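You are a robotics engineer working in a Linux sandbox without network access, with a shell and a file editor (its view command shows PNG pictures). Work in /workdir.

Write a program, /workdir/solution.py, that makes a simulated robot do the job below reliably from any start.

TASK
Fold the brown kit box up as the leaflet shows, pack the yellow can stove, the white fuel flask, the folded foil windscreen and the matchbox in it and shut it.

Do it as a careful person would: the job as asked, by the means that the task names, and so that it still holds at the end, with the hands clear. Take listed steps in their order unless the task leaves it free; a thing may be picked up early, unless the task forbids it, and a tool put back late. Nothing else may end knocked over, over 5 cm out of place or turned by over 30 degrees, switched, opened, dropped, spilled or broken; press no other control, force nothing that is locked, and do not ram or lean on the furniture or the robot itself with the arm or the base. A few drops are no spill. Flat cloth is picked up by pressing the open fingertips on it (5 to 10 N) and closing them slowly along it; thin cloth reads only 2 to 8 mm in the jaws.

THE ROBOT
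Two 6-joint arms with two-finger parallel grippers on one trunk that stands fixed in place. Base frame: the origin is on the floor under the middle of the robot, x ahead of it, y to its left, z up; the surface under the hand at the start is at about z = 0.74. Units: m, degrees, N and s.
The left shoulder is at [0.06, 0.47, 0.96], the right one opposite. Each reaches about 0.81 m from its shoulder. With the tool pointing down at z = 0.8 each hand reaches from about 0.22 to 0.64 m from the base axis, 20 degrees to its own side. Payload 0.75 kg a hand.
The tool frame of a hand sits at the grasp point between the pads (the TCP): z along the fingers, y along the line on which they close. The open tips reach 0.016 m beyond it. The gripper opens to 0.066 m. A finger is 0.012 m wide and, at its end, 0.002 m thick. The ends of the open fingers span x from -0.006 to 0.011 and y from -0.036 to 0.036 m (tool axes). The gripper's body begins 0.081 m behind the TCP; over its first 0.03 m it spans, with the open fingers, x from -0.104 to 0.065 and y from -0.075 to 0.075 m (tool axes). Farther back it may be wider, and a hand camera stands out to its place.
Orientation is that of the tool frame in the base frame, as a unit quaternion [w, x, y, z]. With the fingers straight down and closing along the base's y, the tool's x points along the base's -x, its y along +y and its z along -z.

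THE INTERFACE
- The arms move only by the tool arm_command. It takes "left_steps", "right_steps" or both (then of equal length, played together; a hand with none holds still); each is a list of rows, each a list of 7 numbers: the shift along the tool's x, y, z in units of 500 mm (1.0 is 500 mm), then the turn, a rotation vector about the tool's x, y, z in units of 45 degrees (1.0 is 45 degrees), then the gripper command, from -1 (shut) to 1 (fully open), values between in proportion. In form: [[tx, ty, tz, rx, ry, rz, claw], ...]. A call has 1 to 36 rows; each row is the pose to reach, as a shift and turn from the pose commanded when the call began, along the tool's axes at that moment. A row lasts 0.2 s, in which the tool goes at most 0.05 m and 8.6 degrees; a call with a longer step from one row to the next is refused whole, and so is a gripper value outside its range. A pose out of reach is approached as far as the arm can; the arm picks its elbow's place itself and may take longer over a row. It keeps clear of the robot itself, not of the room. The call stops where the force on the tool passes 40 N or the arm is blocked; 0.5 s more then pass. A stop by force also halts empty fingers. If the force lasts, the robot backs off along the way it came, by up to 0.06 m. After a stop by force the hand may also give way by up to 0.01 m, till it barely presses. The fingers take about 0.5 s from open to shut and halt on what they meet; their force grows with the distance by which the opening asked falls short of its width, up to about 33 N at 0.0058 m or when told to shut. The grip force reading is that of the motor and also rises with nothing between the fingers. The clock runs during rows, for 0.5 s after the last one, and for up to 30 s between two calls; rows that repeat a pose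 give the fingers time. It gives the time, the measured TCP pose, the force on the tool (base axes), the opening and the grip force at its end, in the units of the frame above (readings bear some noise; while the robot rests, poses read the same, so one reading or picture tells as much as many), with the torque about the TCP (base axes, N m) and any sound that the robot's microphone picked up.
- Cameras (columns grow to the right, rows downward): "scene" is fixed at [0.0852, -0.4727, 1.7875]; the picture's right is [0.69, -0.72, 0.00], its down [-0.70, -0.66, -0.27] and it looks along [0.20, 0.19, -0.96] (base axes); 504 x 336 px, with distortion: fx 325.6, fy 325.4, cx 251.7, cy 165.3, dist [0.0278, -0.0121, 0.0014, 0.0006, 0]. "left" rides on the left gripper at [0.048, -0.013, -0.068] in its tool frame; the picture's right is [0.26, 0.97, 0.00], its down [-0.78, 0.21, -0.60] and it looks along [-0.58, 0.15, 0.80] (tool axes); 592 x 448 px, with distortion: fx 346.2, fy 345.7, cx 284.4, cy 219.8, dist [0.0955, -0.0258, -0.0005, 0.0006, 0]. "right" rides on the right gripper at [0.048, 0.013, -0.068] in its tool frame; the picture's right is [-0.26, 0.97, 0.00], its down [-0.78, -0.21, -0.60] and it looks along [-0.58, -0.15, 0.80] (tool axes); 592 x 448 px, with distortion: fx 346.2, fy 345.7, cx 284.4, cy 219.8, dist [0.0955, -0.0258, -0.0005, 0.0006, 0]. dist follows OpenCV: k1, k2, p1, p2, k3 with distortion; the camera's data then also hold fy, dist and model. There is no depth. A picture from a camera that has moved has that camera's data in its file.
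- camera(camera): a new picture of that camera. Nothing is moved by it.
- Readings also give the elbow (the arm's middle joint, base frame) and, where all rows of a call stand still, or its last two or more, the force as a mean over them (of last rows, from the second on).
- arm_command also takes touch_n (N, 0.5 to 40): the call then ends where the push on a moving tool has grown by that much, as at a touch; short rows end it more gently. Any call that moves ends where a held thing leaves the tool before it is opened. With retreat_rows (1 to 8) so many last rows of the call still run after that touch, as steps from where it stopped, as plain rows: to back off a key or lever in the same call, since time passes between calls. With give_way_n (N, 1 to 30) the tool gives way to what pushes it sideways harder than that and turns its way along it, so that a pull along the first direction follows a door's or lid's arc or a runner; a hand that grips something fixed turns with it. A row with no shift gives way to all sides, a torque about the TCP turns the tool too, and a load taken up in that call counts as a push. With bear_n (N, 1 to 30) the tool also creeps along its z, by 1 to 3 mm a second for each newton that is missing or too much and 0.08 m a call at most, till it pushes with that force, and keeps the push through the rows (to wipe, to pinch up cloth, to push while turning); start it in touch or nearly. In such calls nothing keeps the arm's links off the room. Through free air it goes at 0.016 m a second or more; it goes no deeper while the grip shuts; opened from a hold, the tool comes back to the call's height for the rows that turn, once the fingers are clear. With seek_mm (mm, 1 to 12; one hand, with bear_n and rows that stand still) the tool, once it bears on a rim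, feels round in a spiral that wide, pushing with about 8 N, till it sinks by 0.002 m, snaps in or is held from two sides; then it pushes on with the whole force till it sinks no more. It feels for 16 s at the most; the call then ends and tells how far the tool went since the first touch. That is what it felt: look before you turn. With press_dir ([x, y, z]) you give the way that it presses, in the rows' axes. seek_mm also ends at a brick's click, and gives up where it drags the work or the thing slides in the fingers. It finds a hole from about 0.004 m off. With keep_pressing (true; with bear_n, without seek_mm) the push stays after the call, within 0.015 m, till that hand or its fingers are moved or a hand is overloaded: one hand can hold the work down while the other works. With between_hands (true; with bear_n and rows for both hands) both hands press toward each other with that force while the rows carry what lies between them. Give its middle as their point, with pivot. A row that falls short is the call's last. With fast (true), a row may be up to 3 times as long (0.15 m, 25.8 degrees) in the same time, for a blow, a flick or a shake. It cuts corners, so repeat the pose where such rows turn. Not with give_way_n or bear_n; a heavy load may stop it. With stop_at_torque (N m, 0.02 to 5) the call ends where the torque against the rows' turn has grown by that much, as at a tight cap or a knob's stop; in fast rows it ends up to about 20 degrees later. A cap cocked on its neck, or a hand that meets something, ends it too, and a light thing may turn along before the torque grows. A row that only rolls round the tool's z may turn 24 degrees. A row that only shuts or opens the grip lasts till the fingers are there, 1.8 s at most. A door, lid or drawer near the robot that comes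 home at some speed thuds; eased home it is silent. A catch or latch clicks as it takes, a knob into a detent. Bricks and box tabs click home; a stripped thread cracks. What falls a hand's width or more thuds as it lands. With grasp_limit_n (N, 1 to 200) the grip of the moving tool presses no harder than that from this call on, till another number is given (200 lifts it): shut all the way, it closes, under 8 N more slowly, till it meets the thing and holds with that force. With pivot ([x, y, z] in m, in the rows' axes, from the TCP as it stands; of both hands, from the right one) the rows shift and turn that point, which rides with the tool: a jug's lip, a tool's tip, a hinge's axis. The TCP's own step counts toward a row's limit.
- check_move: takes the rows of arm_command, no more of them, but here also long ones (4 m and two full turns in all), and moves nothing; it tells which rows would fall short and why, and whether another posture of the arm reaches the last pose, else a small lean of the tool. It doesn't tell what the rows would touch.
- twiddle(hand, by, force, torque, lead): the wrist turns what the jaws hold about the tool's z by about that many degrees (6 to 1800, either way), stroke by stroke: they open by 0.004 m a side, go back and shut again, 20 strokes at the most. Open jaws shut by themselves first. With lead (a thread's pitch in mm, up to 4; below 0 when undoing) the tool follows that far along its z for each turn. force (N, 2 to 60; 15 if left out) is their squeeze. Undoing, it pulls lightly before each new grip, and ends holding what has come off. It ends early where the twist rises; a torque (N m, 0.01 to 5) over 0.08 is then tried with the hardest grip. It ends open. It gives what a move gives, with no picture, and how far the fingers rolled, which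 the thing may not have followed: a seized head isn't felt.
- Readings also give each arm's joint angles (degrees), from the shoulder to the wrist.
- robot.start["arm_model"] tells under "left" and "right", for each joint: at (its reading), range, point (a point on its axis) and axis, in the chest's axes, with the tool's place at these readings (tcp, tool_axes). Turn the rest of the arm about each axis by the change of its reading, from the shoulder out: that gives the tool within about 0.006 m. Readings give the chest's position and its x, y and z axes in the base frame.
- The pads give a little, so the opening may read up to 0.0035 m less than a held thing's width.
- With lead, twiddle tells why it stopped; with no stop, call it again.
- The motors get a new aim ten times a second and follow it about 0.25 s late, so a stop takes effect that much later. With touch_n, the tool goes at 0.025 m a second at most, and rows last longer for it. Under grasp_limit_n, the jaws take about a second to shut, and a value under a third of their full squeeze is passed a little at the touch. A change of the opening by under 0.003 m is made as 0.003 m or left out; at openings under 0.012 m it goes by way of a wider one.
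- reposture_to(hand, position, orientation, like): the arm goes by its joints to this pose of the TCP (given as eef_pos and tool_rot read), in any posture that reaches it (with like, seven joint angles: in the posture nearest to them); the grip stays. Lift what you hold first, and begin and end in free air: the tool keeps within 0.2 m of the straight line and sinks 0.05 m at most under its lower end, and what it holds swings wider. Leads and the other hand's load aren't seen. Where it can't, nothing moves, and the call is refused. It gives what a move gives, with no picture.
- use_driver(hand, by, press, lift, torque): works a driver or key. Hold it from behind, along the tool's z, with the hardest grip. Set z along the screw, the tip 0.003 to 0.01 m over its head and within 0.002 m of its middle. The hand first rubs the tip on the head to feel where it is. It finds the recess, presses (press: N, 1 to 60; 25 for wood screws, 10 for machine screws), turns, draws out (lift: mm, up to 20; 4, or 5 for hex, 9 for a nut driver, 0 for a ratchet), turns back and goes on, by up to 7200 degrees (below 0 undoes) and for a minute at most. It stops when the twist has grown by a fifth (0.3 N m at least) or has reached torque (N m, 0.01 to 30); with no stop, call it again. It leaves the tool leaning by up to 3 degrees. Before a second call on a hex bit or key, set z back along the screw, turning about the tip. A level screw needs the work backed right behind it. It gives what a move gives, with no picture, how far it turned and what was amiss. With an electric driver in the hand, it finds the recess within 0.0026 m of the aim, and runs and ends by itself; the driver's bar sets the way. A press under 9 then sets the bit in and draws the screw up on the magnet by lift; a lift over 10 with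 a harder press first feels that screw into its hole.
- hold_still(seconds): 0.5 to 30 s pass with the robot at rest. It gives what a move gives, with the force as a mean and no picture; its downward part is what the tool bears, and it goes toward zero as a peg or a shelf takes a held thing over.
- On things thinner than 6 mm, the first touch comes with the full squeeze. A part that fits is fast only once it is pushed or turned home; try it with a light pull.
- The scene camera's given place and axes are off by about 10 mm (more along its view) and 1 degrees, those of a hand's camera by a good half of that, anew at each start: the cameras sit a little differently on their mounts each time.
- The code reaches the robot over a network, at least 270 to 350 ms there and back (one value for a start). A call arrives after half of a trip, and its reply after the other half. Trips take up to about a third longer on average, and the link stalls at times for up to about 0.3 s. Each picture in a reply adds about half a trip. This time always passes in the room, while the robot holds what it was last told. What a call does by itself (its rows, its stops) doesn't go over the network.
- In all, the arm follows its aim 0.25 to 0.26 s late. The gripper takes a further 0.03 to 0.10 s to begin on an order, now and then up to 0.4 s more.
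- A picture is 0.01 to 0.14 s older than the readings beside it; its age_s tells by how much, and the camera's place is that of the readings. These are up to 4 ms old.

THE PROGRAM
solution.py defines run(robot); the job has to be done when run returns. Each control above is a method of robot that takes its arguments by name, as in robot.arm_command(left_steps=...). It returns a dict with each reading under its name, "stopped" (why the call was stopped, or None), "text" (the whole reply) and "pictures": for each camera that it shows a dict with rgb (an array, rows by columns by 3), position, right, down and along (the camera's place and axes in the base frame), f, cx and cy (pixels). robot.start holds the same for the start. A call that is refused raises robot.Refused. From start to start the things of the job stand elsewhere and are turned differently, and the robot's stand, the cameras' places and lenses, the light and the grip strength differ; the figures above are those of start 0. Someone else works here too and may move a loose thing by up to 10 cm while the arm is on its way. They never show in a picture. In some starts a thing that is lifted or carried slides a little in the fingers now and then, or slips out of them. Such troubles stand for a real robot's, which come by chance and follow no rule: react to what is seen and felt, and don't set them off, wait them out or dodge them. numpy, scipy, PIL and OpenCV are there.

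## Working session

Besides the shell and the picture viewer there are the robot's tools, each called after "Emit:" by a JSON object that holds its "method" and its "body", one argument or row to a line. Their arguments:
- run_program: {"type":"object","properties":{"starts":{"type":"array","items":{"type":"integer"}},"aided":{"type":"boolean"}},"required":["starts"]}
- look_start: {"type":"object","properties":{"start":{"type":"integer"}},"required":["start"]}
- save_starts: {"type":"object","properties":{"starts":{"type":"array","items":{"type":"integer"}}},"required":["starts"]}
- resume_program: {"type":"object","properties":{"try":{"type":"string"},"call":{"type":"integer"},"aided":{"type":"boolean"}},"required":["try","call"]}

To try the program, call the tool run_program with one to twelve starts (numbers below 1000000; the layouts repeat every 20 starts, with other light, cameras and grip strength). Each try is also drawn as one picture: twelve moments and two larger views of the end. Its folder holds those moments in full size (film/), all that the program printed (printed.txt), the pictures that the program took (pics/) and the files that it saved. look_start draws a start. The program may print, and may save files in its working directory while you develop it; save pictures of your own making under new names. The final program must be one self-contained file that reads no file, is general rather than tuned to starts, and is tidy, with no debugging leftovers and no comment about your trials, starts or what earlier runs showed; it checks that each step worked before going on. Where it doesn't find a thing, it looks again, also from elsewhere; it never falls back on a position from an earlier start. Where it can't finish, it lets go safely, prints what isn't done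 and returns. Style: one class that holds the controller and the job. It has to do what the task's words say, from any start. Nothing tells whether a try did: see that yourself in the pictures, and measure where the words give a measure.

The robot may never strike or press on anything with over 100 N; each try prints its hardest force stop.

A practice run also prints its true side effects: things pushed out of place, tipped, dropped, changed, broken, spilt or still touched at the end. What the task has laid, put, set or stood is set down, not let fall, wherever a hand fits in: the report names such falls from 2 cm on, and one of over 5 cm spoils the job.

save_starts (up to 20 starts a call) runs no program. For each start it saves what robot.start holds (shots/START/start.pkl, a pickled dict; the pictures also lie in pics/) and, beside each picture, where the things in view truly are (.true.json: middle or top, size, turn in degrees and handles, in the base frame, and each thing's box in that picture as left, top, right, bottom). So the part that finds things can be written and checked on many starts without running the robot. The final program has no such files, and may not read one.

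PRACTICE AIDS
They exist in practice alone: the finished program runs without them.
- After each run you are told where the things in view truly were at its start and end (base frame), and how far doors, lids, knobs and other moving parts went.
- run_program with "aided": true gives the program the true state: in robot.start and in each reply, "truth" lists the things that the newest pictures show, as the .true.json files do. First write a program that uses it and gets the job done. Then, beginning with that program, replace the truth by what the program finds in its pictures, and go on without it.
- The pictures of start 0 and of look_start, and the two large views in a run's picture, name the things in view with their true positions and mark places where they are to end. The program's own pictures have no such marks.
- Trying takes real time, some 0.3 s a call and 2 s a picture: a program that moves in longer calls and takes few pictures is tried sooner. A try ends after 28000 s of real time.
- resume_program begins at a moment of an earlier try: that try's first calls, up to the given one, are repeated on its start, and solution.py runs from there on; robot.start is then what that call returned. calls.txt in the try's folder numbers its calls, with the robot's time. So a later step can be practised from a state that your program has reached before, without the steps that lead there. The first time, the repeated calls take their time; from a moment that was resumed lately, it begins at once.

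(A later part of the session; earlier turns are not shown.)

```bash
cd /workdir && cat src/p3_goods.py src/p4_fold.py src/p5_front.py
```

```text
    # ------------------------------------------------------------------ seeing the goods
    def mosaic(self, pictures, colour, corner, size, cell, level):
        """A map of a colour on a level plane, from all the pictures that show it."""
        total, count = .003, .01
        for picture in pictures:
            view, known = self.top_view(picture, corner, (size, size), cell, level)
            view -= [np.percentile(picture['tones'][::4, ::4, 0], 85), *self.card_tone[picture['hand']]]
            total, count = total + colour_map(colour, *np.moveaxis(view, -1, 0)) * known, count + known
        return np.float32(total / count)

    def match(self, pictures, name, foot, radius, cell, yaws, taken=()):
        """Search round a foot point for a thing's coloured parts, away from the places that are taken;
        returns the best score, foot point and yaw."""
        parts = LOOKS[name]
        half, n = int((max(np.linalg.norm(part[1], axis=1).max() for part in parts) + .025) / cell), int(radius / cell)
        level = foot[2] + parts[-1][3]
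        maps = [self.mosaic(pictures, part[0], foot[:2] - (half + n) * cell, 2 * (half + n) + 1, cell, level) for part in parts]
        feet = foot + np.dstack([*np.mgrid[-n:n + 1, -n:n + 1] * cell, np.zeros((2 * n + 1, 2 * n + 1))])
        free = np.all([np.linalg.norm(feet - place, axis=2) > .04 for place in taken], 0)
        eye, best = np.mean([self.camera(picture, self.state)[0] for picture in pictures], 0), (0, foot, 0)
        rim = cv2.getStructuringElement(cv2.MORPH_ELLIPSE, (2 * int(.003 / cell) + 5,) * 2)
        for yaw in yaws:
            label = np.zeros((2 * half + 1, 2 * half + 1), np.uint8)
            for i, (_, outline, *heights) in enumerate(parts, 1):
                rays = np.vstack([outline @ rot(Z, yaw).T + foot + Z * height for height in heights]) - eye
                shadow = (eye + rays * (level - eye[2]) / rays[:, 2:] - foot)[:, 1::-1] / cell + half
                cv2.fillConvexPoly(label, cv2.convexHull(np.int32(shadow * 16)), i, shift=4)
            score = free
            for i, colour in enumerate(maps, 1):
                inside = np.float32(label == i)
                around = cv2.dilate(inside, rim) - inside
                contrast = cv2.filter2D(colour, -1, inside / max(inside.sum(), 1) - .8 * around / max(around.sum(), 1))
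                score = score * (.05 + contrast[half:-half, half:-half].clip(0)) ** (1 / len(parts))
            if score.max() > best[0]:
                best = score.max(), feet[np.unravel_index(score.argmax(), score.shape)], yaw
        return best

    def ground(self, point):
        """The point on whatever lies under it: the box's floor, the board or the table."""
        if np.abs((point - self.origin) @ self.axes)[:2].max() < .0965:
            return np.array([*point[:2], TABLE + CARD])
        return np.array([*point[:2], TABLE + BOARD[2] * (self.off_board(point) < 0)])

    def off_board(self, point):
        """How far a point is outside the board's outline, or inside (below 0)."""
        foot, yaw = self.board
        return (np.abs((point - foot) @ rot(Z, yaw))[:2] - np.array(BOARD[:2]) / 2).max()

    def find_good(self, pictures, name, point, radius, taken=()):
        """The score, foot point and yaw of the good's best match within the radius."""
        turns = {'stove': 1, 'flask': 360}.get(name, 180)
        _, foot, yaw = self.match(pictures, name, self.ground(point), radius, .002, range(0, turns, 10), taken)
        return self.match(pictures, name, self.ground(foot), .02 if turns == 1 else .008, .0008, range(yaw - 8, yaw + 9, 2)[:turns])

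    # ------------------------------------------------------------------ folding
    def at(self, x, y, z):
        """A point of the box, z above the table."""
        return self.origin + self.axes @ [x, y, z]

    def best_turn(self, poses):
        """Of the two ways to turn the hand about its fingers, the one that suits the joints through poses."""
        options = []
        for flip in (np.eye(3), rot(Z, 180)):
            q, margin = None, np.inf
            for p, r in poses:
                q = inverse('right', p, r @ flip, q)
                margin = min(margin, joint_margin(q))
            roll = inverse('right', poses[0][0], poses[0][1] @ flip)[5] - self.target['right'][5]
            options.append((min(margin, 25) - abs(roll) / 50, flip))
        return max(options, key=lambda option: option[0])[1]

    def go_over(self, p, axes, opening, height=.12):
        """Bring the right hand over a place, clear of the box on its way."""
        self.rise('right', TABLE + height)
        self.swing('right', [*p[:2], max(p[2], TABLE + height)], axes, opening)

    def bear(self, force):
        """With the tips down, push till about that force is felt."""
        for _ in range(3):
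            miss = force - self.reply['right_contact_force'][2]
            if abs(miss) < 3:
                break
            push = np.clip(.7 * miss - self.push['right'][2], 6, force + 5)
            self.move('right', (None, None, None, -Z * push), rest=1)

    def press(self, p, axes, force):
        """Set the tips down and bear on them; returns how much higher than aimed they came to rest."""
        self.move('right', (p + Z * .004, axes))
        self.move('right', (p, axes, None, -Z * 4), step=.003, rest=1)
        rise = self.pose('right')[0][2] - p[2]
        self.move('right', (p + Z * rise, axes, None, -Z * force * .6), rest=1)
        self.bear(force)
        return self.pose('right')[0][2] - p[2]

    def slide_blank(self, focus=(0, 0), tolerance=.022, place=WORK_PLACE):
        """Drag the box to the place, by its floor and its lid in turn."""
        spots = np.array([[0, .0, CARD + TIP], [0, -.25, CARD + TIP]])
        for _ in range(6):
            self.locate(focus)
            shifts = [place + spot - self.at(*spot) for spot in spots]
            if max(map(np.linalg.norm, shifts)) < tolerance:
                return
            i = int(np.argmax(np.linalg.norm(shifts, axis=1) + [.005, 0]))
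            p, shift = self.at(*spots[i]), shifts[i]
            turn = np.degrees(np.arcsin(np.clip(-shift @ self.axes[:, 0] / (spots[i] - spots[1 - i])[1], -.6, .6)))
            axes = DOWN @ self.best_turn([(p, DOWN)])
            self.go_over(p, axes, 0)
            goal = p + shift + Z * self.press(p, axes, 12)
            self.move('right', (goal, rot(Z, turn) @ axes), step=.012, turn=3, rest=1)
            for _ in range(2):
                miss = (goal - self.pose('right')[0]) * [1, 1, 0]
                if np.linalg.norm(miss) > .003:
                    self.move('right', (self.aim('right')[0] + miss,), step=.006, rest=1)
            self.say('slid')
            self.move('right', (self.pose('right')[0], None, None, np.zeros(3)), (goal + Z * .1,))

    def tip_pose(self, point, tilt, off):
        """The tool across the crease in work, leaning inward by tilt, with the spot that lies
        so far outward of the middle between its tips at the point."""
        lean = rot(np.cross(self.outward, Z), tilt)
        return point + lean @ (Z * TIP - self.outward * off), lean @ tool_frame(-Z, self.outward) @ self.turn

    def tip_now(self, off):
        p, axes = self.pose('right')
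        return p + axes[:, 2] * TIP + axes[:, 1] * np.sign(axes[:, 1] @ self.outward) * off

    def catch_flat(self, edge, wide):
        """Bring the outer tip against the edge of a flat panel and the inner one down on the card;
        returns the tilt at which both bear."""
        about, tilt = np.cross(self.outward, Z), -6
        spot = edge + self.outward * .006
        self.move('right', (*self.tip_pose(spot + Z * .01, tilt, wide / 2), wide))
        self.move('right', (*self.tip_pose(spot, tilt, wide / 2), None, -Z * 3), step=.003, rest=1)
        spot = edge - self.outward * .005 + Z * (self.tip_now(wide / 2) - edge)[2]
        for lift in (.0005, .0015, .0025):
            self.move('right', (*self.tip_pose(spot + Z * lift, tilt, wide / 2), None, np.zeros(3)), step=.004, rest=1)
            if (self.tip_now(wide / 2) - spot) @ self.outward < .003:
                break
        self.tips('pushed')
        spot[:2] = self.tip_now(wide / 2)[:2]
        self.move('right', (*self.tip_pose(spot, tilt, wide / 2), None, -Z * 14), rest=1)
        self.tips('pressed')
        first = self.reply['right_wrist_torque'] @ about
        while tilt < 1 and first - self.reply['right_wrist_torque'] @ about < .45:
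            tilt += .5
            self.move('right', self.tip_pose(spot, tilt, wide / 2), rest=1)
        self.bear(PIN)
        self.tips(f'level {tilt}')
        self.pin = spot - rot(about, tilt) @ self.outward * wide
        return tilt

    def catch_raised(self, edge, wide):
        """Bring the outer finger against the edge of a raised panel and the inner tip down on the card."""
        spot = edge + Z * (CARD + .003)
        self.move('right', (*self.tip_pose(spot + self.outward * .007, 0, wide / 2), wide))
        self.move('right', self.tip_pose(spot - self.outward * .002, 0, wide / 2), step=.004)
        self.pin = edge + Z * CARD - self.outward * (wide + .002)
        self.pin[2] += self.press(*self.tip_pose(self.pin, 0, -wide / 2), PIN)
        self.tips('pressed')
        return 0

    def unpin(self, height):
        self.move('right', (*self.tip_pose(self.pin + Z * .005, 0, -OPEN / 2), OPEN, np.zeros(3)),
                  *[self.tip_pose(self.pin + Z * up + self.outward * .004, 0, -OPEN / 2) for up in (.01, height)])

    def stroke(self, hinge, length, angle, goal, flat):
        """Pin the card inside the crease, catch the panel's edge and swing it up toward the goal angle."""
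        def span(degrees, tilt):
            """The opening at which the outer finger meets the panel."""
            a, t = np.radians([degrees, tilt])
            if degrees - tilt < 90:
                return inside * np.cos(t) + length * np.cos(a - t) + CARD / 2 * np.sin(a - t)
            return (inside * np.sin(a) + CARD * (.5 - .5 * np.cos(a))) / np.sin(a - t)

        inside = 0
        reach = max(span(min(angle, 90), 0), .004)
        inside = .006 if flat else max(min(OPEN - .002 - reach, .82 * length), .003)
        wide, edge = reach + inside, hinge + self.outward * reach
        self.turn = np.eye(3)
        self.turn = self.best_turn([self.tip_pose(edge, t, 0) for t in range(0, MAX_TILT + 1, 6)])
        self.go_over(*self.tip_pose(edge + self.outward * .007, 0, wide / 2), wide)
        tilt = self.catch_flat(edge, wide) if flat else self.catch_raised(edge, wide)
        for _ in range(3):
            self.move('right', (*self.tip_pose(self.pin, tilt, .0005 - wide / 2), wide - .006), grasp_limit_n=GRIP, rest=3)
            if self.reply['right_finger_force'] > 3 or inside < .007 or angle > 40:
                break
            inside, wide = inside - .005, wide - .005
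        if angle < 40:
            inside = max(inside + np.clip(self.reply['right_width'] + .001 - wide, -.005, 0), .003)
        wide = reach + inside
        self.tips('closed')
        way = [(0, t, wide) for t in np.arange(tilt + .5, .5, .5)] if flat else []
        steepest = min(MAX_TILT, np.degrees(np.arcsin(min(.55 * length / inside, 1))))
        goal = min(goal, 90 + steepest + np.degrees(np.arcsin(min((inside * np.cos(np.radians(steepest)) - CARD) / length, 1))))
        up_the_finger = length * np.sin(np.radians(angle))
        for degrees in np.linspace(angle, goal, int((goal - angle) / 5) + 2)[1:]:
            x, z = inside + length * np.cos(np.radians(degrees)), length * np.sin(np.radians(degrees))
            rolling = np.degrees(np.arctan2(z, x) - np.arcsin(min(up_the_finger / np.hypot(x, z), 1)))
            if rolling > steepest and degrees - steepest < 45:
                break
            tilt = min(max(tilt, rolling if degrees - tilt < 52 else 0, degrees - 65), steepest)
            way.append((degrees, tilt, span(degrees, tilt)))
        push = -self.push['right'][2]
        for part in np.array_split(way, (len(way) + 3) // 4):
            rows = []
            for angle, tilt, wide in part:
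                firm = np.interp(angle - tilt, [40, 60], [1, 0])
                pin = self.pin + self.outward * DRAG * tilt * firm + Z * .0025 * np.sin(np.radians(max(tilt, 0)))
                rows.append((*self.tip_pose(pin, tilt, .0005 - wide / 2), wide - .004 - .004 * firm, -Z * push * (.7 + .3 * firm)))
            self.move('right', *rows, turn=2 if flat else 4, rest=1, grasp_limit_n=GRIP if angle < 110 else 20)
            self.say(f' to {angle:.0f} tilt {tilt:.0f} w {wide*1e3:.0f}')
            if flat and self.reply['right_finger_force'] < 1.5:
                return self.move('right', (self.pose('right')[0] + Z * .06, None, None, np.zeros(3)))
            push = np.clip(push + .6 * (PIN * (.7 + .3 * firm) - self.reply['right_contact_force'][2]), 8, 27)
        self.wait(8)
        wide = self.reply['right_width']
        self.move('right', (None, None, None, -Z * 8),
                  *[(*self.tip_pose(self.pin, tilt * (1 - s), -w / 2), w, -Z * 6)
                             for s, w in zip(np.linspace(0, 1, 12), np.linspace(wide, OPEN, 12))][1:], turn=4)
        self.unpin(.1)
        self.say(' released')

    def fold_up(self, name, crease, outward, length, rest, goal, lead=0):
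        """Fold the panel of that length up from the crease, stroke by stroke, till it rests at that angle."""
        for _ in range(10):
            self.slide_blank(np.multiply(crease, [.3, .7]) + [0, min(crease[1] * .2, 0)])
            angle = self.angle(name)
            if angle > rest:
                return
            self.outward = self.axes @ outward
            self.stroke(self.at(*crease, 0), length, max(angle, 0) + lead, goal, angle < 7 and not lead)
            self.unsettle(name)
        raise Trouble(f'the {name} does not stay up')

    def fold_ear(self, side, end):
        """Take an ear by its faces and turn it in, well past square; bearing on it keeps the box from turning along."""
        wall = 'far' if side > 0 else 'near'
        name = wall + (' front ear' if end > 0 else ' back ear')

        def pose(degrees, height=.027):
            r = self.axes @ lean @ rot(Z, side * end * degrees)
            return hinge + r @ [0, end * .035, height + TIP], r @ tool_frame(-Z, X) @ turn

        for _ in range(4):
            self.slide_blank((side * .03, end * .04))
            start = self.angle(name)
            if start > 72:
                return
            lean = rot(Y, side * (90 - self.angle(wall + ' side')))
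            hinge, turn = self.at(side * .0965, end * .0935, CARD / 2), np.eye(3)
            turn = self.best_turn([pose(a) for a in np.linspace(start, 145, 9)])
            self.go_over(*pose(start, .08), .04)
            self.move('right', pose(start, .08), pose(start))
            self.move('right', (None, None, 0), grasp_limit_n=20, rest=2)
            self.move('right', (None, None, None, -Z * 6), *[pose(a) for a in np.linspace(start, 145, 19)], turn=8, rest=1)
            self.say(' ear folded')
            self.wait(8)
            self.move('right', *[pose(a) for a in np.linspace(145, 90, 8)], (None, None, None, np.zeros(3)), turn=8)
            self.move('right', (None, None, .03), rest=1)
            self.move('right', pose(90, .08))
            self.say(' ear released')
            self.unsettle(name)
        raise Trouble('an ear does not stay folded in')

    # ------------------------------------------------------------------ the rolled front wall
    def stand_front(self):
        """Pin the floor and push the front wall upright."""
        self.outward = self.axes[:, 1]
        start = self.angle('front wall')
        reach = .0595 * np.cos(np.radians(start)) + CARD / 2 * np.sin(np.radians(start))
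        inside = min(OPEN - .001 - reach, .038)
        edge = self.at(FORK, .0965 + reach, 0)
        self.turn = np.eye(3)
        self.turn = self.best_turn([self.tip_pose(edge, t, 0) for t in range(-20, 36, 5)])
        self.go_over(*self.tip_pose(edge + self.outward * .007, 0, (reach + inside) / 2), reach + inside)
        self.catch_raised(edge, reach + inside)

        def row(tilt):
            a, t = np.radians([np.interp(tilt, [0, 30], [start, 94]), tilt])
            wide = min(inside * np.cos(t) + .0595 * np.cos(a - t) + CARD / 2 * (1 - np.sin(t)), OPEN)
            return *self.tip_pose(self.pin + Z * .0025 * np.sin(t), tilt, .0005 - wide / 2), wide - .004, -Z * 18

        self.move('right', *[row(t) for t in range(0, 31, 2)], turn=3, rest=2, grasp_limit_n=8)
        self.move('right', (None, None, self.reply['right_width']), rest=1)
        self.pic('scene', 'right'); self.say('stood')

    def thumb_pose(self, up, y=.0945, back=0):
        """The left hand's shut fingers laid slantwise across the top of the front wall, or drawn back from there."""
        point = self.at(-.062, y, .0595 + up)
        home = unit((SHOULDER['left'] - point) * [1, 1, 0])
        r = tool_frame(-rot(np.cross(Z, home), 49 - 150 * back) @ Z, np.cross(home, Z))
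        r = r @ rot(Z, 180) if r[2, 0] > 0 else r
        return point + home * back - r @ [.012, 0, TIP - .021], r

    def fork(self, tilt, depth, wide):
        """The right hand's outer finger against the upright front wall, its tip that far below the top."""
        t = np.radians(max(tilt, 0))
        return *self.tip_pose(self.at(FORK, .097 + depth * np.sin(t), .061 - depth * np.cos(t)), tilt, wide / 2), wide

    def roll_front(self):
        """The left hand bears on the upright front wall while the right one folds the inner wall down;
        returns whether both tabs clicked."""
        clicks = self.clicks
        self.swing('left', *self.thumb_pose(.07, back=.1), 0)
        self.stand_front()
        self.move('left', self.thumb_pose(.03))
        self.settle('left')
        self.move('left', self.thumb_pose(0), step=.006, rest=1)
        self.pic('scene', 'left'); self.say('thumb on', 'left')
        self.move('left', (None, None, None, -Z * 16), rest=1)
        self.pic('scene', 'left'); self.say('thumb 10', 'left')
        wide = self.reply['right_width']
        depth = (self.at(FORK, .097, .061) - self.tip_now(wide / 2)) @ -self.pose('right')[1][:, 2]
        self.move('right', (*self.fork(28, depth - .002, wide), np.zeros(3)),
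                  *[self.fork(t, depth - .002, w) for t, w in zip(np.linspace(26, 14, 7), np.linspace(wide, OPEN, 7))], rest=1)
        self.pic('scene', 'right'); self.say(f'unpinned {depth*1e3:.0f}')
        self.move('right', *[self.fork(t, np.interp(t, [-20, 14], [.014, depth - .002]), OPEN) for t in np.linspace(10, -20, 8)],
                  *[self.fork(-20, .014, w) for w in np.linspace(OPEN, .046, 6)], rest=1)
        self.pic('scene', 'right'); self.say('over')

        def swept(dip):
            a, tilt = np.radians(dip), np.interp(dip, [0, 45], [-20, 0])
            across = .039 * np.cos(a) + np.interp(dip, [30, 90], [.002, .006])
            return self.fork(tilt, .039 * np.sin(a) - across * np.tan(np.radians(tilt)), across / np.cos(np.radians(tilt)))

        for part in np.array_split(np.arange(0, 91, 5), 3):
            self.move('right', *map(swept, part), step=.008, rest=1, grasp_limit_n=20)
            self.pic('scene', 'right'); self.say(f'swept {part[-1]}')
        self.move('right', (None, None, 0), rest=3)
        self.say('squeezed'); self.say('', 'left')
        self.move('left', (*self.thumb_pose(-.004, .0895), None, -Z * 25), rest=2)
        self.say('thumb 25', 'left')
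        self.move('right', (None, None, .016), rest=2)
        self.move('right', (None, None, 0), rest=5, grasp_limit_n=5)
        self.say('eased')
        for down in (8, 12, 16, 20, 20, 20, 20, 20):
            push = np.clip(34 - self.reply['left_contact_force'][2], 0, 7) - self.push['left'][2]
            stopped = (self.move('left', (None, None, None, -Z * min(push, 52)), rest=1)
                       or self.move('right', (None, None, None, -Z * down), rest=1) or self.wait(4))
            self.say(f'thumb {push:.0f}', 'left'); self.say()
            if stopped or self.clicks - clicks >= 2:
                break
        self.move('right', (None, None, None, np.zeros(3)))
        self.move('left', (None, None, None, np.zeros(3)), self.thumb_pose(.03), self.thumb_pose(.07, back=.1))
        self.move('right', (None, None, .03), rest=2)
        self.move('right', (self.aim('right')[0] + Z * .09,))
        self.park('left')
        self.pic('scene', 'right'); self.say('latched?')
        return self.clicks - clicks >= 2

    def press_front(self):
        """Press the wall top level."""
        for name, angle in (('front wall', 90), ('wall top', 82), ('inner wall', 98)):
            self.forget(FOLDS.start + NAMES.index(name), angle, 3)
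        self.locate((0, .03))
        p, r = self.at(0, .0915, .056 + TIP), self.axes @ tool_frame(-Z, X)
        r = r @ self.best_turn([(p, r)])
        p -= r[:, 0] * .0025
        self.go_over(p, r, 0)
        self.press(p, r, 30)
        self.say('pressed')
        self.wait(12)
        self.say('held')
        self.move('right', (None, None, None, np.zeros(3)), (p + Z * .1,))
        self.pic('right'); self.say('off')

    def fold_front(self):
        self.fold_up('inner wall', (0, .156), Y, .05, 90, 178)
        self.fold_up('front wall', (0, .0965), Y, .0595, 42, 102, lead=2)
        for _ in range(4):
            self.slide_blank((0, .06), .009, MEETING_PLACE)
            self.park('right')
            self.calibrate_left(((-25, .22), (10, .2)))
            if self.roll_front():
                return self.press_front()
            self.unsettle('front wall', 'inner wall')
            self.forget(FOLDS.start + NAMES.index('wall top'), 30, 9)
        raise Trouble('the tabs of the front wall are not in their slots')
```

```bash
cd /workdir && cat src/p6_pack.py src/p7_lid.py src/d_log.py x_hg.py e29.py e24.py hv.py mk.sh last.sh
```

```text
    # ------------------------------------------------------------------ packing
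    def grip_pose(self, centre, yaw, size, pitch, roll=0):
        """The tool round a good whose length lies at yaw, its tips just clear of what the good stands on."""
        axes = rot(Z, yaw) @ rot(X, roll) @ rot(Y, pitch) @ DOWN
        low = max(size[2] - .028, .004) + .005 * abs(np.sin(np.radians(pitch))) + OPEN / 2 * abs(np.sin(np.radians(roll)))
        return centre + Z * (low - size[2] / 2) - axes @ [.0025, 0, TIP] + axes[:, 2] * .004 * abs(pitch) / 45, axes

    def reach_cost(self, hand, p, axes):
        """How awkward a pose is for the arm, with room to lift; infinite out of reach."""
        qs = [inverse(hand, p + Z * z, axes) for z in (0, .09)]
        margin = min(map(joint_margin, qs))
        return np.inf if margin < 2 or min(q[4] for q in qs) < 18 else 20 / margin

    def grips(self, hand, name, pitches):
        """The ways in which the hand can take the good: (cost, yaw, pitch, roll), the best first."""
        centre, yaw = self.goods[name]
        size, ways = GOODS[name][0], []
        for turn in range(0, 360, 15 if size[0] == size[1] else 180):
            for pitch in pitches:
                for roll in (0, -6, 6, -12, 12):
                    p, axes = self.grip_pose(centre, yaw + turn, size, pitch, roll)
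                    cost = self.reach_cost(hand, p, axes) + abs(pitch) / 10 + abs(roll) / 3
                    if cost < np.inf and self.fingers_clear(name, centre, yaw + turn):
                        ways.append((cost, yaw + turn, pitch, roll))
        return sorted(ways)

    def fingers_clear(self, name, centre, yaw):
        across = rot(Z, yaw)[:, 1]
        return all(self.gap(other, centre + side * across * (OPEN / 2 + .004)) > .007
                   for other in self.goods if other != name for side in (-1, 1))

    def gap(self, name, point):
        """How far a point is from a good, seen from above."""
        centre, yaw = self.goods[name]
        local = np.abs((point - centre) @ rot(Z, yaw))[:2] - np.array(GOODS[name][0][:2]) / 2
        return np.linalg.norm(np.maximum(local, 0))

    def travel(self, hand, p, axes, opening=None):
        """Go over a place at the carrying height."""
        self.rise(hand)
        self.swing(hand, [*p[:2], CARRY], axes, opening)

    def take(self, hand, name, yaw, pitch, roll):
        """Pick the good up; returns whether it is in the hand."""
        size, force = GOODS[name]
        turn = yaw - self.goods[name][1]
        p, axes = self.grip_pose(self.goods[name][0], yaw, size, pitch, roll)
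        self.travel(hand, p, axes, OPEN)
        for _ in range(2):
            self.move(hand, (p + Z * (size[2] + .025), axes))
            self.settle(hand)
            if not self.spot(hand, name):
                return False
            aimed = p
            p, axes = self.grip_pose(self.goods[name][0], yaw if size[0] == size[1] else self.goods[name][1] + turn, size, pitch, roll)
            if np.linalg.norm(p - aimed) > .03:
                return False
            if np.linalg.norm(p - aimed) < .006:
                break
        self.move(hand, (p + Z * min(size[2], .032), axes), step=.01)
        self.settle(hand)
        if self.move(hand, (p, axes), step=.008, rest=1):
            return False
        self.say('down', hand)
        self.move(hand, (None, None, 0), grasp_limit_n=force, rest=6)
        self.say('gripped', hand)
        if abs(self.reply[hand + '_width'] - size[1] + .001) > .005:
            self.move(hand, (None, None, OPEN), rest=2)
            return False
        self.move(hand, ([*p[:2], CARRY],), step=.015)
        return self.holds(hand, name)

    def holds(self, hand, name):
        return self.reply[hand + '_width'] > GOODS[name][0][1] - .008

    def put(self, hand, name, centre, yaw, pitch):
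        """Set the good down; returns whether it stayed in the hand till then."""
        size = GOODS[name][0]
        p, axes = self.grip_pose(centre, yaw, size, pitch)
        self.travel(hand, p, axes)
        self.settle(hand, .002)
        if not self.holds(hand, name):
            return False
        self.move(hand, (p + Z * .015,), step=.012)
        self.settle(hand, .002, 1)
        self.move(hand, (p - Z * .001,), step=.005, rest=1)
        self.say('set', hand)
        self.move(hand, (None, None, min(size[1] + .012, OPEN)), rest=3)
        self.move(hand, (p + Z * .03,), ([*p[:2], CARRY],), step=.015)
        self.goods[name] = centre, yaw
        return True

    def relay(self, name):
        """Bring a good that the right hand can't pack from where it is to a free spot that it reaches well."""
        size, plans = GOODS[name][0], []
        spots = self.free_spots(name)
        for hand in HANDS:
            for cost, yaw, pitch, roll in self.grips(hand, name, range(-40, 41, 10))[:12]:
                for spot in spots:
                    centre = spot + Z * size[2] / 2
                    for new_yaw in range(0, 360, 30):
                        second = min(self.reach_cost('right', *self.grip_pose(centre, new_yaw + t, size, 0)) for t in (0, 180))
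                        first = self.reach_cost(hand, *self.grip_pose(centre, new_yaw, size, pitch))
                        if first + second < np.inf and self.fingers_clear(name, centre, new_yaw):
                            plans.append((cost + first + second, hand, (yaw, pitch, roll), (centre, new_yaw, pitch)))
        if not plans:
            raise Trouble(f'the {name} is out of reach')
        _, hand, grip, place = min(plans, key=lambda plan: plan[0])
        self.park('right' if hand == 'left' else 'left')
        if self.take(hand, name, *grip):
            self.put(hand, name, *place)
        self.park(hand)

    def pack_one(self, name):
        size = GOODS[name][0]
        ways = self.grips('right', name, (-10, 0, 10))
        if not ways:
            return self.relay(name)
        _, yaw, pitch, roll = ways[0]
        self.park('left')
        self.locate()
        if self.take('right', name, yaw, pitch, roll):
            centre = self.at(*BERTHS[name], CARD + size[2] / 2)
            along = np.degrees(np.arctan2(self.axes[1, 0], self.axes[0, 0]))
            yaw = min((along, along + 180), key=lambda a: self.reach_cost('right', *self.grip_pose(centre, a, size, pitch)))
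            self.put('right', name, centre, yaw, pitch)

    def packed(self, name):
        return np.abs((self.goods[name][0] - self.origin) @ self.axes)[:2].max() < .08

    def pack(self):
        for _ in range(20):
            self.survey()
            left = [name for name in GOODS if not self.packed(name)]
            if not left:
                return
            self.pack_one(min(left, key=lambda name: np.linalg.norm(self.goods[name][0] - SHOULDER['right'])))
        raise Trouble('the goods are not all packed')

    # ------------------------------------------------------------------ the lid
    def on_lid(self, back, lid, along=.1825, out=0):
        """A point so far along the lid and off its outer face, with the back wall and the lid at these angles."""
        b, f = np.radians([back, back + lid])
        return self.at(0, -.0965 - .053 * np.cos(b) - along * np.cos(f) - out * np.sin(f),
                       CARD / 2 + .053 * np.sin(b) + along * np.sin(f) - out * np.cos(f))

    def shift_box(self, goal):
        """Slide the box by its front wall."""
        self.locate()
        spot, r = np.array([0, .0933, .034 + TIP]), tool_frame(-Z, Y)
        r = r @ self.best_turn([(self.at(*spot), self.axes @ r), (goal + spot, r)])
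        self.go_over(self.at(*spot), self.axes @ r, .034)
        self.move('right', (self.at(*spot), self.axes @ r))
        self.move('right', (None, None, 0), grasp_limit_n=12, rest=3)
        self.move('right', (goal + spot, r, None, -Z * 3), step=.012, rest=1)
        self.move('right', (None, None, .034, np.zeros(3)), rest=2)
        self.move('right', (goal + spot + Z * .08,))
        self.say('shifted')

    def hold_pose(self, back=0):
        """The left hand round the near side wall, leaning toward its own shoulder."""
        r = self.axes @ rot(X, -47)
        return self.at(-.0965, .05, .038) + r[:, 2] * (TIP + back), r @ tool_frame(-Z, X)

    def hold_box(self):
        self.locate()
        p, r = self.hold_pose(.07)
        self.swing('left', p + Z * .04, r, .05)
        self.move('left', (p, r))
        self.settle('left')
        self.move('left', self.hold_pose(), step=.01, rest=1)
        self.move('left', (None, None, 0), grasp_limit_n=200, rest=3)
        self.move('left', (None, None, None, -Z * 10), rest=1)
        self.say('holding', 'left')

    def let_box_go(self):
        self.move('left', (None, None, .03, np.zeros(3)), (None,), (self.aim('left')[0] + Z * .02,),
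                  (self.hold_pose(.05)[0] + Z * .04,), (self.hold_pose(.12)[0] + Z * .04,), step=.012)

    def raise_back(self):
        """Lift the lid by its flap till the back wall stands, and let it sink to where it stays."""
        self.locate()
        flap = self.angle('flap')

        def pose(total, height=.024):
            back = np.interp(total, [0, 40, 112], [0, 26, 80])
            r = self.axes @ rot(X, -min(total + flap - 90, 48))
            return self.on_lid(back, total - back) + r[:, 2] * (height + TIP), r @ tool_frame(-Z, Y) @ turn

        turn = np.eye(3)
        turn = self.best_turn([pose(a) for a in range(0, 113, 16)])
        self.go_over(*pose(0, .07), .04)
        self.move('right', pose(0, .07), pose(0))
        self.move('right', (None, None, 0), grasp_limit_n=12, rest=3)
        for part in np.array_split(np.arange(4, 113, 4), 3):
            self.move('right', *[pose(a) for a in part], step=.012, rest=1)
            self.pic('scene'); self.say(f'raised {part[-1]}')
        self.wait(10)
        self.move('right', *[pose(a) for a in np.arange(112, 55, -4)], step=.012)
        self.move('right', (None, None, .03), rest=2)
        self.move('right', pose(56, .08), (pose(56, .08)[0] + Z * .04,))
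        self.pic('scene'); self.say('released')

    def shut_lid(self):
        """Push the lid over from behind, tuck the flap with the other finger and press it home."""
        self.locate()
        self.outward = -self.axes[:, 1]
        back, lid = self.angle('back wall'), self.angle('lid')

        def pose(back, lid, tilt=-42, wide=0, along=.152, out=.003):
            return *self.tip_pose(self.on_lid(back, lid, along, out), tilt, wide / 2), wide

        self.turn = np.eye(3)
        self.turn = self.best_turn([pose(*a)[:2] for a in ((back, lid), (90, 54), (90, 54, 5), (90, 81, 46))])
        p, r, _ = pose(back, lid, along=.2, out=.05)
        self.swing('right', [*p[:2], TABLE + .3], r, 0)
        self.move('right', (p, r), pose(back, lid, along=.11, out=.03))
        self.say('behind')
        self.move('right', *[pose(back + (90 - back) * s, lid + (40 - lid) * s, along=.11 + .025 * s) for s in np.linspace(0, 1, 10)], step=.012)
        self.pic('scene'); self.say('B up')
        self.move('right', pose(90, 47, along=.144), pose(90, 54), step=.012)
        self.pic('scene'); self.say('54')
        self.move('right', *[pose(90, 54, -42, w) for w in np.linspace(0, .064, 9)],
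                  *[pose(90, 54, t, .064) for t in range(-40, 7, 5)], rest=1)
        self.pic('scene', 'right'); self.say('forked')
        self.move('right', *[pose(90, 54, np.interp(w, [.033, .046], [19, 5]), w) for w in np.linspace(.064, .033, 11)],
                  rest=1, grasp_limit_n=10)
        self.say('tucked')
        self.let_box_go()
        self.say('left off')
        self.move('right', *[pose(90, a, a - 35, np.interp(a, [54, 72], [.03, .021]), np.interp(a, [54, 72], [.152, .158]))
                             for a in range(57, 82, 3)], step=.012, rest=1)
        self.pic('scene', 'right'); self.say('in')
        if self.pose('right')[0][2] - self.aim('right')[0][2] > .008:
            self.move('right', *[pose(90, a, a - 35, .04) for a in (75, 65, 54)], pose(back, lid, wide=.04, along=.2, out=.05))
            return False
        self.park('left')
        self.move('right', *[pose(90, 81, t, w) for t, w in zip(np.linspace(46, 0, 10), np.linspace(.034, .04, 10))], rest=1)
        self.pic('scene'); self.say('level')
        self.move('right', *[pose(90, 81, -3, w) for w in np.linspace(.04, .016, 5)], pose(90, 90, -3, .016), step=.006, rest=1)
        self.pic('scene'); self.say('down')
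        self.wait(15)
        self.move('right', (None, None, None, np.zeros(3)), (self.aim('right')[0] + Z * .1,), step=.005)
        self.pic('scene', 'right'); self.say('off')
        return True
import pickle
SHORT={'front wall':'F','wall top':'T','inner wall':'I','right side':'SR','left side':'SL','right front ear':'eRF','left front ear':'eLF','right back ear':'eRB','left back ear':'eLB','back wall':'B','lid':'L','left lid wing':'wL','right lid wing':'wR','lid flap':'fl'}
class Spy:
    def __init__(s,robot):
        s.r=robot; s.start=robot.start; s.Refused=robot.Refused; s.log=[dict(robot.start,call='start',n=0)]; s.th={}; s.shown={}; s.out=open('out.txt','w'); s.note(robot.start); s.owner=None
    def note(s,o):
        s.last=o
        for t in o.get('truth') or []: s.th[t['name']]=t
    def __getattr__(s,name):
        f=getattr(s.r,name)
        def g(**k):
            o=f(**k); s.note(o); s.log.append(dict({a:b for a,b in o.items() if a!='text'},call=name,n=len(s.log),args={a:b for a,b in k.items() if not a.endswith('steps')},snap=s.owner.dump() if s.owner else None)); return o
        return g
    def angles(s):
        return ' '.join(f"{SHORT[t['name'][14:]]}={t['now']:.0f}" for t in sorted(s.last.get('truth') or [],key=lambda t:list(SHORT).index(t['name'][14:]) if t['name'][14:] in SHORT else 0) if 'now' in t and t['name'][14:] in SHORT and abs(t['now'])>1.4 and (abs(t['now']-s.shown.get(t['name'],0))>1.2 and not s.shown.update({t['name']:t['now']})))
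    def wall(s):
        T={t['name'][14:]:t for t in s.last.get('truth') or [] if t['name'].startswith('brown')}
        if 'front wall' in T or 'wall top' not in T or '' not in T: return ''
        b=T['']; t=T['wall top']; d=rot(Z,180-b['yaw'])@(np.array(t['centre'])-b['centre'])
        return 'F~%.0f z%.0f'%(np.degrees(np.arctan2(d[2]-(b['centre'][2]-.7415),d[1]-.0965)),(b['centre'][2]-.7415)*2e3)
class Dev(KitBoxPacker):
    def dump(s): return dict(state=s.state.copy(),spread=s.spread.astype(np.float32),lag=dict(s.lag),target=dict(s.target),command=dict(s.command),offset=dict(s.offset))
    def tbox(s):
        t=s.robot.th['brown kit box']; return np.array([*t['centre'][:2],.74]),rot(Z,t['yaw']-180)
    def say(s,tag='',h='right'):
        o=s.reply; t=s.robot.th.get('brown kit box',dict(centre=[0]*3,yaw=0,tilt=0)); e=(s.pose(h)[0]-s.aim(h)[0])*1e3
        ex=[f'{k}:{v}' for k,v in o.items() if k not in s.robot.start and 'allow a turn' not in k and 'mean' not in k and 'so far' not in k]
        f=lambda v,n=0:'['+' '.join(f'{a:.{n}f}' for a in v)+']'
        print(f"#{len(s.robot.log)-1} {tag} e{f(e)} F{f(o[h+'_contact_force'])} w{o[h+'_width']*1e3:.1f}/{o[h+'_finger_force']:.0f} b{f(np.array(t['centre'][:2])*1e3)}{(t['yaw'])%360-180:.0f}"+(f" TILT{t['tilt']:.0f}" if t.get('tilt',0)>1.5 else ''),s.robot.angles(),s.robot.wall(),s.depth(),*[x[-110:][:75] for x in ex],file=s.robot.out,flush=True)
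    def depth(s):
        T={t['name'][14:]:t for t in s.robot.last.get('truth') or [] if t['name'].startswith('brown')}
        if not getattr(s,'rolling',0) or 'inner wall' not in T: return ''
        t=T['inner wall']; a=np.array(t['pivot']); e=a+.05*unit(np.array(t['centre'])-a); p,r=s.pose('right'); n=np.sign(r[:,1]@s.outward)
        f=lambda x:'%.0f,%.0f'%((x-p)@r[:,1]*n*1e3,(TIP-(x-p)@r[:,2])*1e3)
        return f'E{f(e)} A{f(a)} t{np.degrees(np.arcsin(r[:,2]@s.outward)):.0f}'
    def tips(s,tag):
        p,r=s.pose('right'); w=s.reply['right_width']; n=s.outward; o,B=s.tbox(); i,u=s.tip_now(-w/2)-o,s.tip_now(w/2)-o
        print(f"  {tag} t{np.degrees(np.arcsin(r[:,2]@n)):.1f} q{s.reply['right_wrist_torque']@np.cross(n,Z):.1f} F{s.reply['right_contact_force'][2]:.0f} i{i@n*1e3:.1f},{i[2]*1e3:.1f} o{u@n*1e3:.1f},{u[2]*1e3:.1f} g{s.reply['right_finger_force']:.0f}",'STOP' if s.reply['stopped'] else '',end=';',file=s.robot.out)
    def track(s,pic,*a):
        v=s.vague(); s.robot.log[-1].setdefault('prior',(s.state.copy(),s.spread.copy())); ok=KitBoxPacker.track(s,pic,*a)
        T={t['name'][14:]:t for t in s.robot.last.get('truth') or [] if t['name'].startswith('brown')}; t=s.robot.th.get('brown kit box')
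        if t:
            e=np.r_[(s.trial[PLACE][:2]-t['centre'][:2])*1e3,(s.trial[PLACE][2]-t['yaw'])%360-180]
            d=' '.join(f"{SHORT[k]}:{a:.0f}/{T[k]['now']:.0f}" for n,a in zip(NAMES,s.trial[FOLDS]) for k in [n.replace('far ','left ').replace('near ','right ').replace('wing','lid wing').replace('flap','lid flap')] if k in T and 'now' in T[k] and (n in v or abs(a-T[k]['now'])>3.5))
            print(f"V#{len(s.robot.log)-1} {pic['hand'][0]} {np.nanmean(s.support):.2f}{'' if ok else '!'} e{e[0]:.1f},{e[1]:.1f},{e[2]:.1f} {d}",*(['VAGUE']+s.vague() if s.vague() else []),file=s.robot.out,flush=True)
        return ok
    NAMES={'stove':'yellow can stove','flask':'white fuel flask','windscreen':'folded foil windscreen','matchbox':'matchbox'}
    def survey(s):
        s.locate(); s.goods={k:(np.array(s.robot.th[v]['centre']),s.robot.th[v]['yaw']) for k,v in s.NAMES.items()}
    def spot(s,hand,name):
        s.pic(hand); t=s.robot.th[s.NAMES[name]]; old=s.goods[name][1]; s.goods[name]=np.array(t['centre']),old+(t['yaw']-old+90)%180-90; return True
    def free_spots(s,name):
        b=s.robot.th['kit goods board']; r=np.hypot(*GOODS[name][0][:2])/2+.008; out=[]
        for x in np.arange(.30,.44,.02):
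            for y in np.arange(-.18,.1,.02):
                p=np.array([x,y,TABLE]); d=np.abs((p-b['centre'])@rot(Z,b['yaw']))[:2]-[.085,.135]
                if min(s.gap(o,p) for o in GOODS if o!=name)<r: continue
                if d.max()<-r: out.append(p+Z*.009)
                elif np.linalg.norm(np.maximum(d,0))>r+.005: out.append(p)
        return sorted(out,key=lambda p:max(np.linalg.norm(p-SHOULDER[h]) for h in HANDS))[:6]
    quiet=True
    def pic(s,*cams):
        for c in () if s.quiet else cams: s.robot.camera(camera=c)
def run(robot):
    spy=Spy(robot); c=Dev(spy); spy.owner=c
    try: job(c)
    except Trouble as e: print('TROUBLE',e); print('TROUBLE',e,file=spy.out,flush=True)
    finally: pickle.dump(spy.log,open('log.pkl','wb'))
class Hg:
    """hinge helper: H point, n outward, a axis"""
    def __init__(s,c,H,n,flip=1):
        o,B=c.tbox(); s.H=o+B@np.array(H); s.n=B@np.array(n,float); s.a=np.cross(s.n,Z); s.R0=tool_frame(-Z,flip*s.n)
    def tip(s,d,z,phi,off):   # the point 'off' outward of the tool axis at the tips goes to (d,z) from the hinge
        Q=rot(s.a,phi); R=Q@s.R0
        return s.H+s.n*d+Z*z-Q@(s.n*off-Z*TIP),R
    def pol(s,th,r,phi,off): return s.tip(r*np.cos(np.radians(th)),r*np.sin(np.radians(th)),phi,off)
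    def face(s,th,r): return s.pol(th,r,th-90,0)
def arc(f,a,b): return [f(t) for t in np.linspace(a,b,int(abs(b-a)/5)+2)]
OFF={17:([1.66,.04,-.31,-3.89,.5,1.74],[-.28,1.23,-1.24,1.26,1.06,.57]),6:([-.93,-.26,-.09,1.64,1.38,-1.55],[.07,.25,.12,-.29,-1.56,.28]),12:([-.63,-.25,-.04,1.13,.16,-1.5],[-.73,.72,-.21,1.32,-1.22,-1.5])}
def known(c,n): c.state[12:18],c.state[:6]=OFF[n]
def auto(c):
    import itertools
    p=np.array(c.robot.start['right_eef_pos']); n=min(POS,key=lambda k:np.linalg.norm(p-POS[k])); known(c,n)
POS={6: [0.3341, -0.1132, 1.0238], 12: [0.4149, -0.2472, 1.0274], 17: [0.3967, -0.2802, 1.0192]}
def job(c):
    c.tips=lambda t:None
    c.calibrate(); print(c.state[:24].round(3),file=c.robot.out)
    c.fold_up('far side',(.0965,.065),X,.0525,85,160)
    c.fold_up('near side',(-.0965,.02),-X,.0525,85,160)
    c.say('EARS')
    for side,end in((1,1),(1,-1),(-1,-1),(-1,1)): c.fold_ear(side,end)
    c.say('FRONT'); c.fold_front(); c.say('LID')
    c.fold_up('flap',(0,-.332),-Y,.0455,88,170)
    c.fold_up('far wing',(.092,-.255),X,.0425,92,170)
    c.fold_up('near wing',(-.092,-.255),-X,.0425,92,170)
    c.say('DONE')
def job(c):
    auto(c); h='right'; c.tips=lambda t:None
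    c.reposture('left',inverse('left',PARK['left'],DOWN))
    c.reposture(h,inverse(h,np.array([.36,-.40,.95]),DOWN)); c.locate()
    c.slide_blank()
    c.fold_up('SL',(.0965,.065),X,.0525,85,160)
    c.fold_up('SR',(-.0965,.02),-X,.0525,85,160)
    c.slide_blank(); c.say('EARS')
    for side,end in((1,1),(1,-1),(-1,-1),(-1,1)): c.fold_ear(side,end)
    c.say('FRONT'); c.fold_front(); c.say('LID')
    c.fold_up('fl',(0,-.332),-Y,.0455,88,170)
    c.fold_up('wL',(.092,-.255),X,.0425,90,170)
    c.fold_up('wR',(-.092,-.255),-X,.0425,90,170)
    c.pic('scene','left'); c.pack(); c.say('PACKED')
    c.shift_box(np.array([.37,-.272,TABLE])); c.park('right'); c.hold_box(); c.raise_back(); c.shut_lid(); c.park('right')
    c.wait(20); c.pic('scene','right'); c.robot.shown={}; c.say('end')
import glob,pickle,time,sys,types,warnings
warnings.filterwarnings('ignore')
exec(''.join(open(f).read() for f in sorted(glob.glob('/workdir/src/p[0-8]*.py'))))
from dev import grid,save
def loadrun(d): return pickle.load(open(sorted(glob.glob(f'/workdir/runs/{d}*'))[0]+'/log.pkl','rb'))
def make(L): return KitBoxPacker(types.SimpleNamespace(start=L[0]))
def pics(c,L,names=('left','right','scene')):
    c.th={}
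    for o in L:
        for t in o.get('truth') or []: c.th[t['name']]=t
        if 'right_eef_pos' in o: c.reply=o
        if o['n']:
            for k,p in (o.get('pictures') or {}).items():
                if k in names: yield o,k,p
def draw(c,pic,label='',edges=None,state=None,sup=None):
    edges=edges or c.edges; state=c.trial if state is None else state; sup=c.support if sup is None else sup
    im=(255*(pic['rgb']/255.)**.75).astype(np.uint8); im[pic['free']<.5]//=2; im=im.copy()
    for (u,v),s,k in zip(edges[0](state),sup,edges[2]):
        if s==s: cv2.circle(im,(int(u*16+.5),int(v*16+.5)),14,((0,255,0),(0,255,255),(0,90,255))[k] if s>.5 else (255,0,0),-1,cv2.LINE_AA,4)
    im=im[::-1,::-1].copy(); cv2.putText(im,label,(5,22),0,.7,(255,255,0),2); return im
def boxerr(c):
    t=c.th['brown kit box']; return np.r_[(c.state[PLACE][:2]-t['centre'][:2])*1e3,(c.state[PLACE][2]-t['yaw'])%360-180]
np.set_printoptions(precision=1,suppress=True,linewidth=200)
#!/bin/bash
cd /workdir; cat src/p[0-8]*.py src/d_log.py x_hg.py $1 > solution.py; python3 -c "import ast;ast.parse(open('solution.py').read())"
#!/bin/bash
# usage: last.sh [k]  -> out.txt of the k-th last run
cd /workdir; d=$(ls -d runs/* | tail -${1:-1} | head -1); echo "== $d"; cat $d/out.txt
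```

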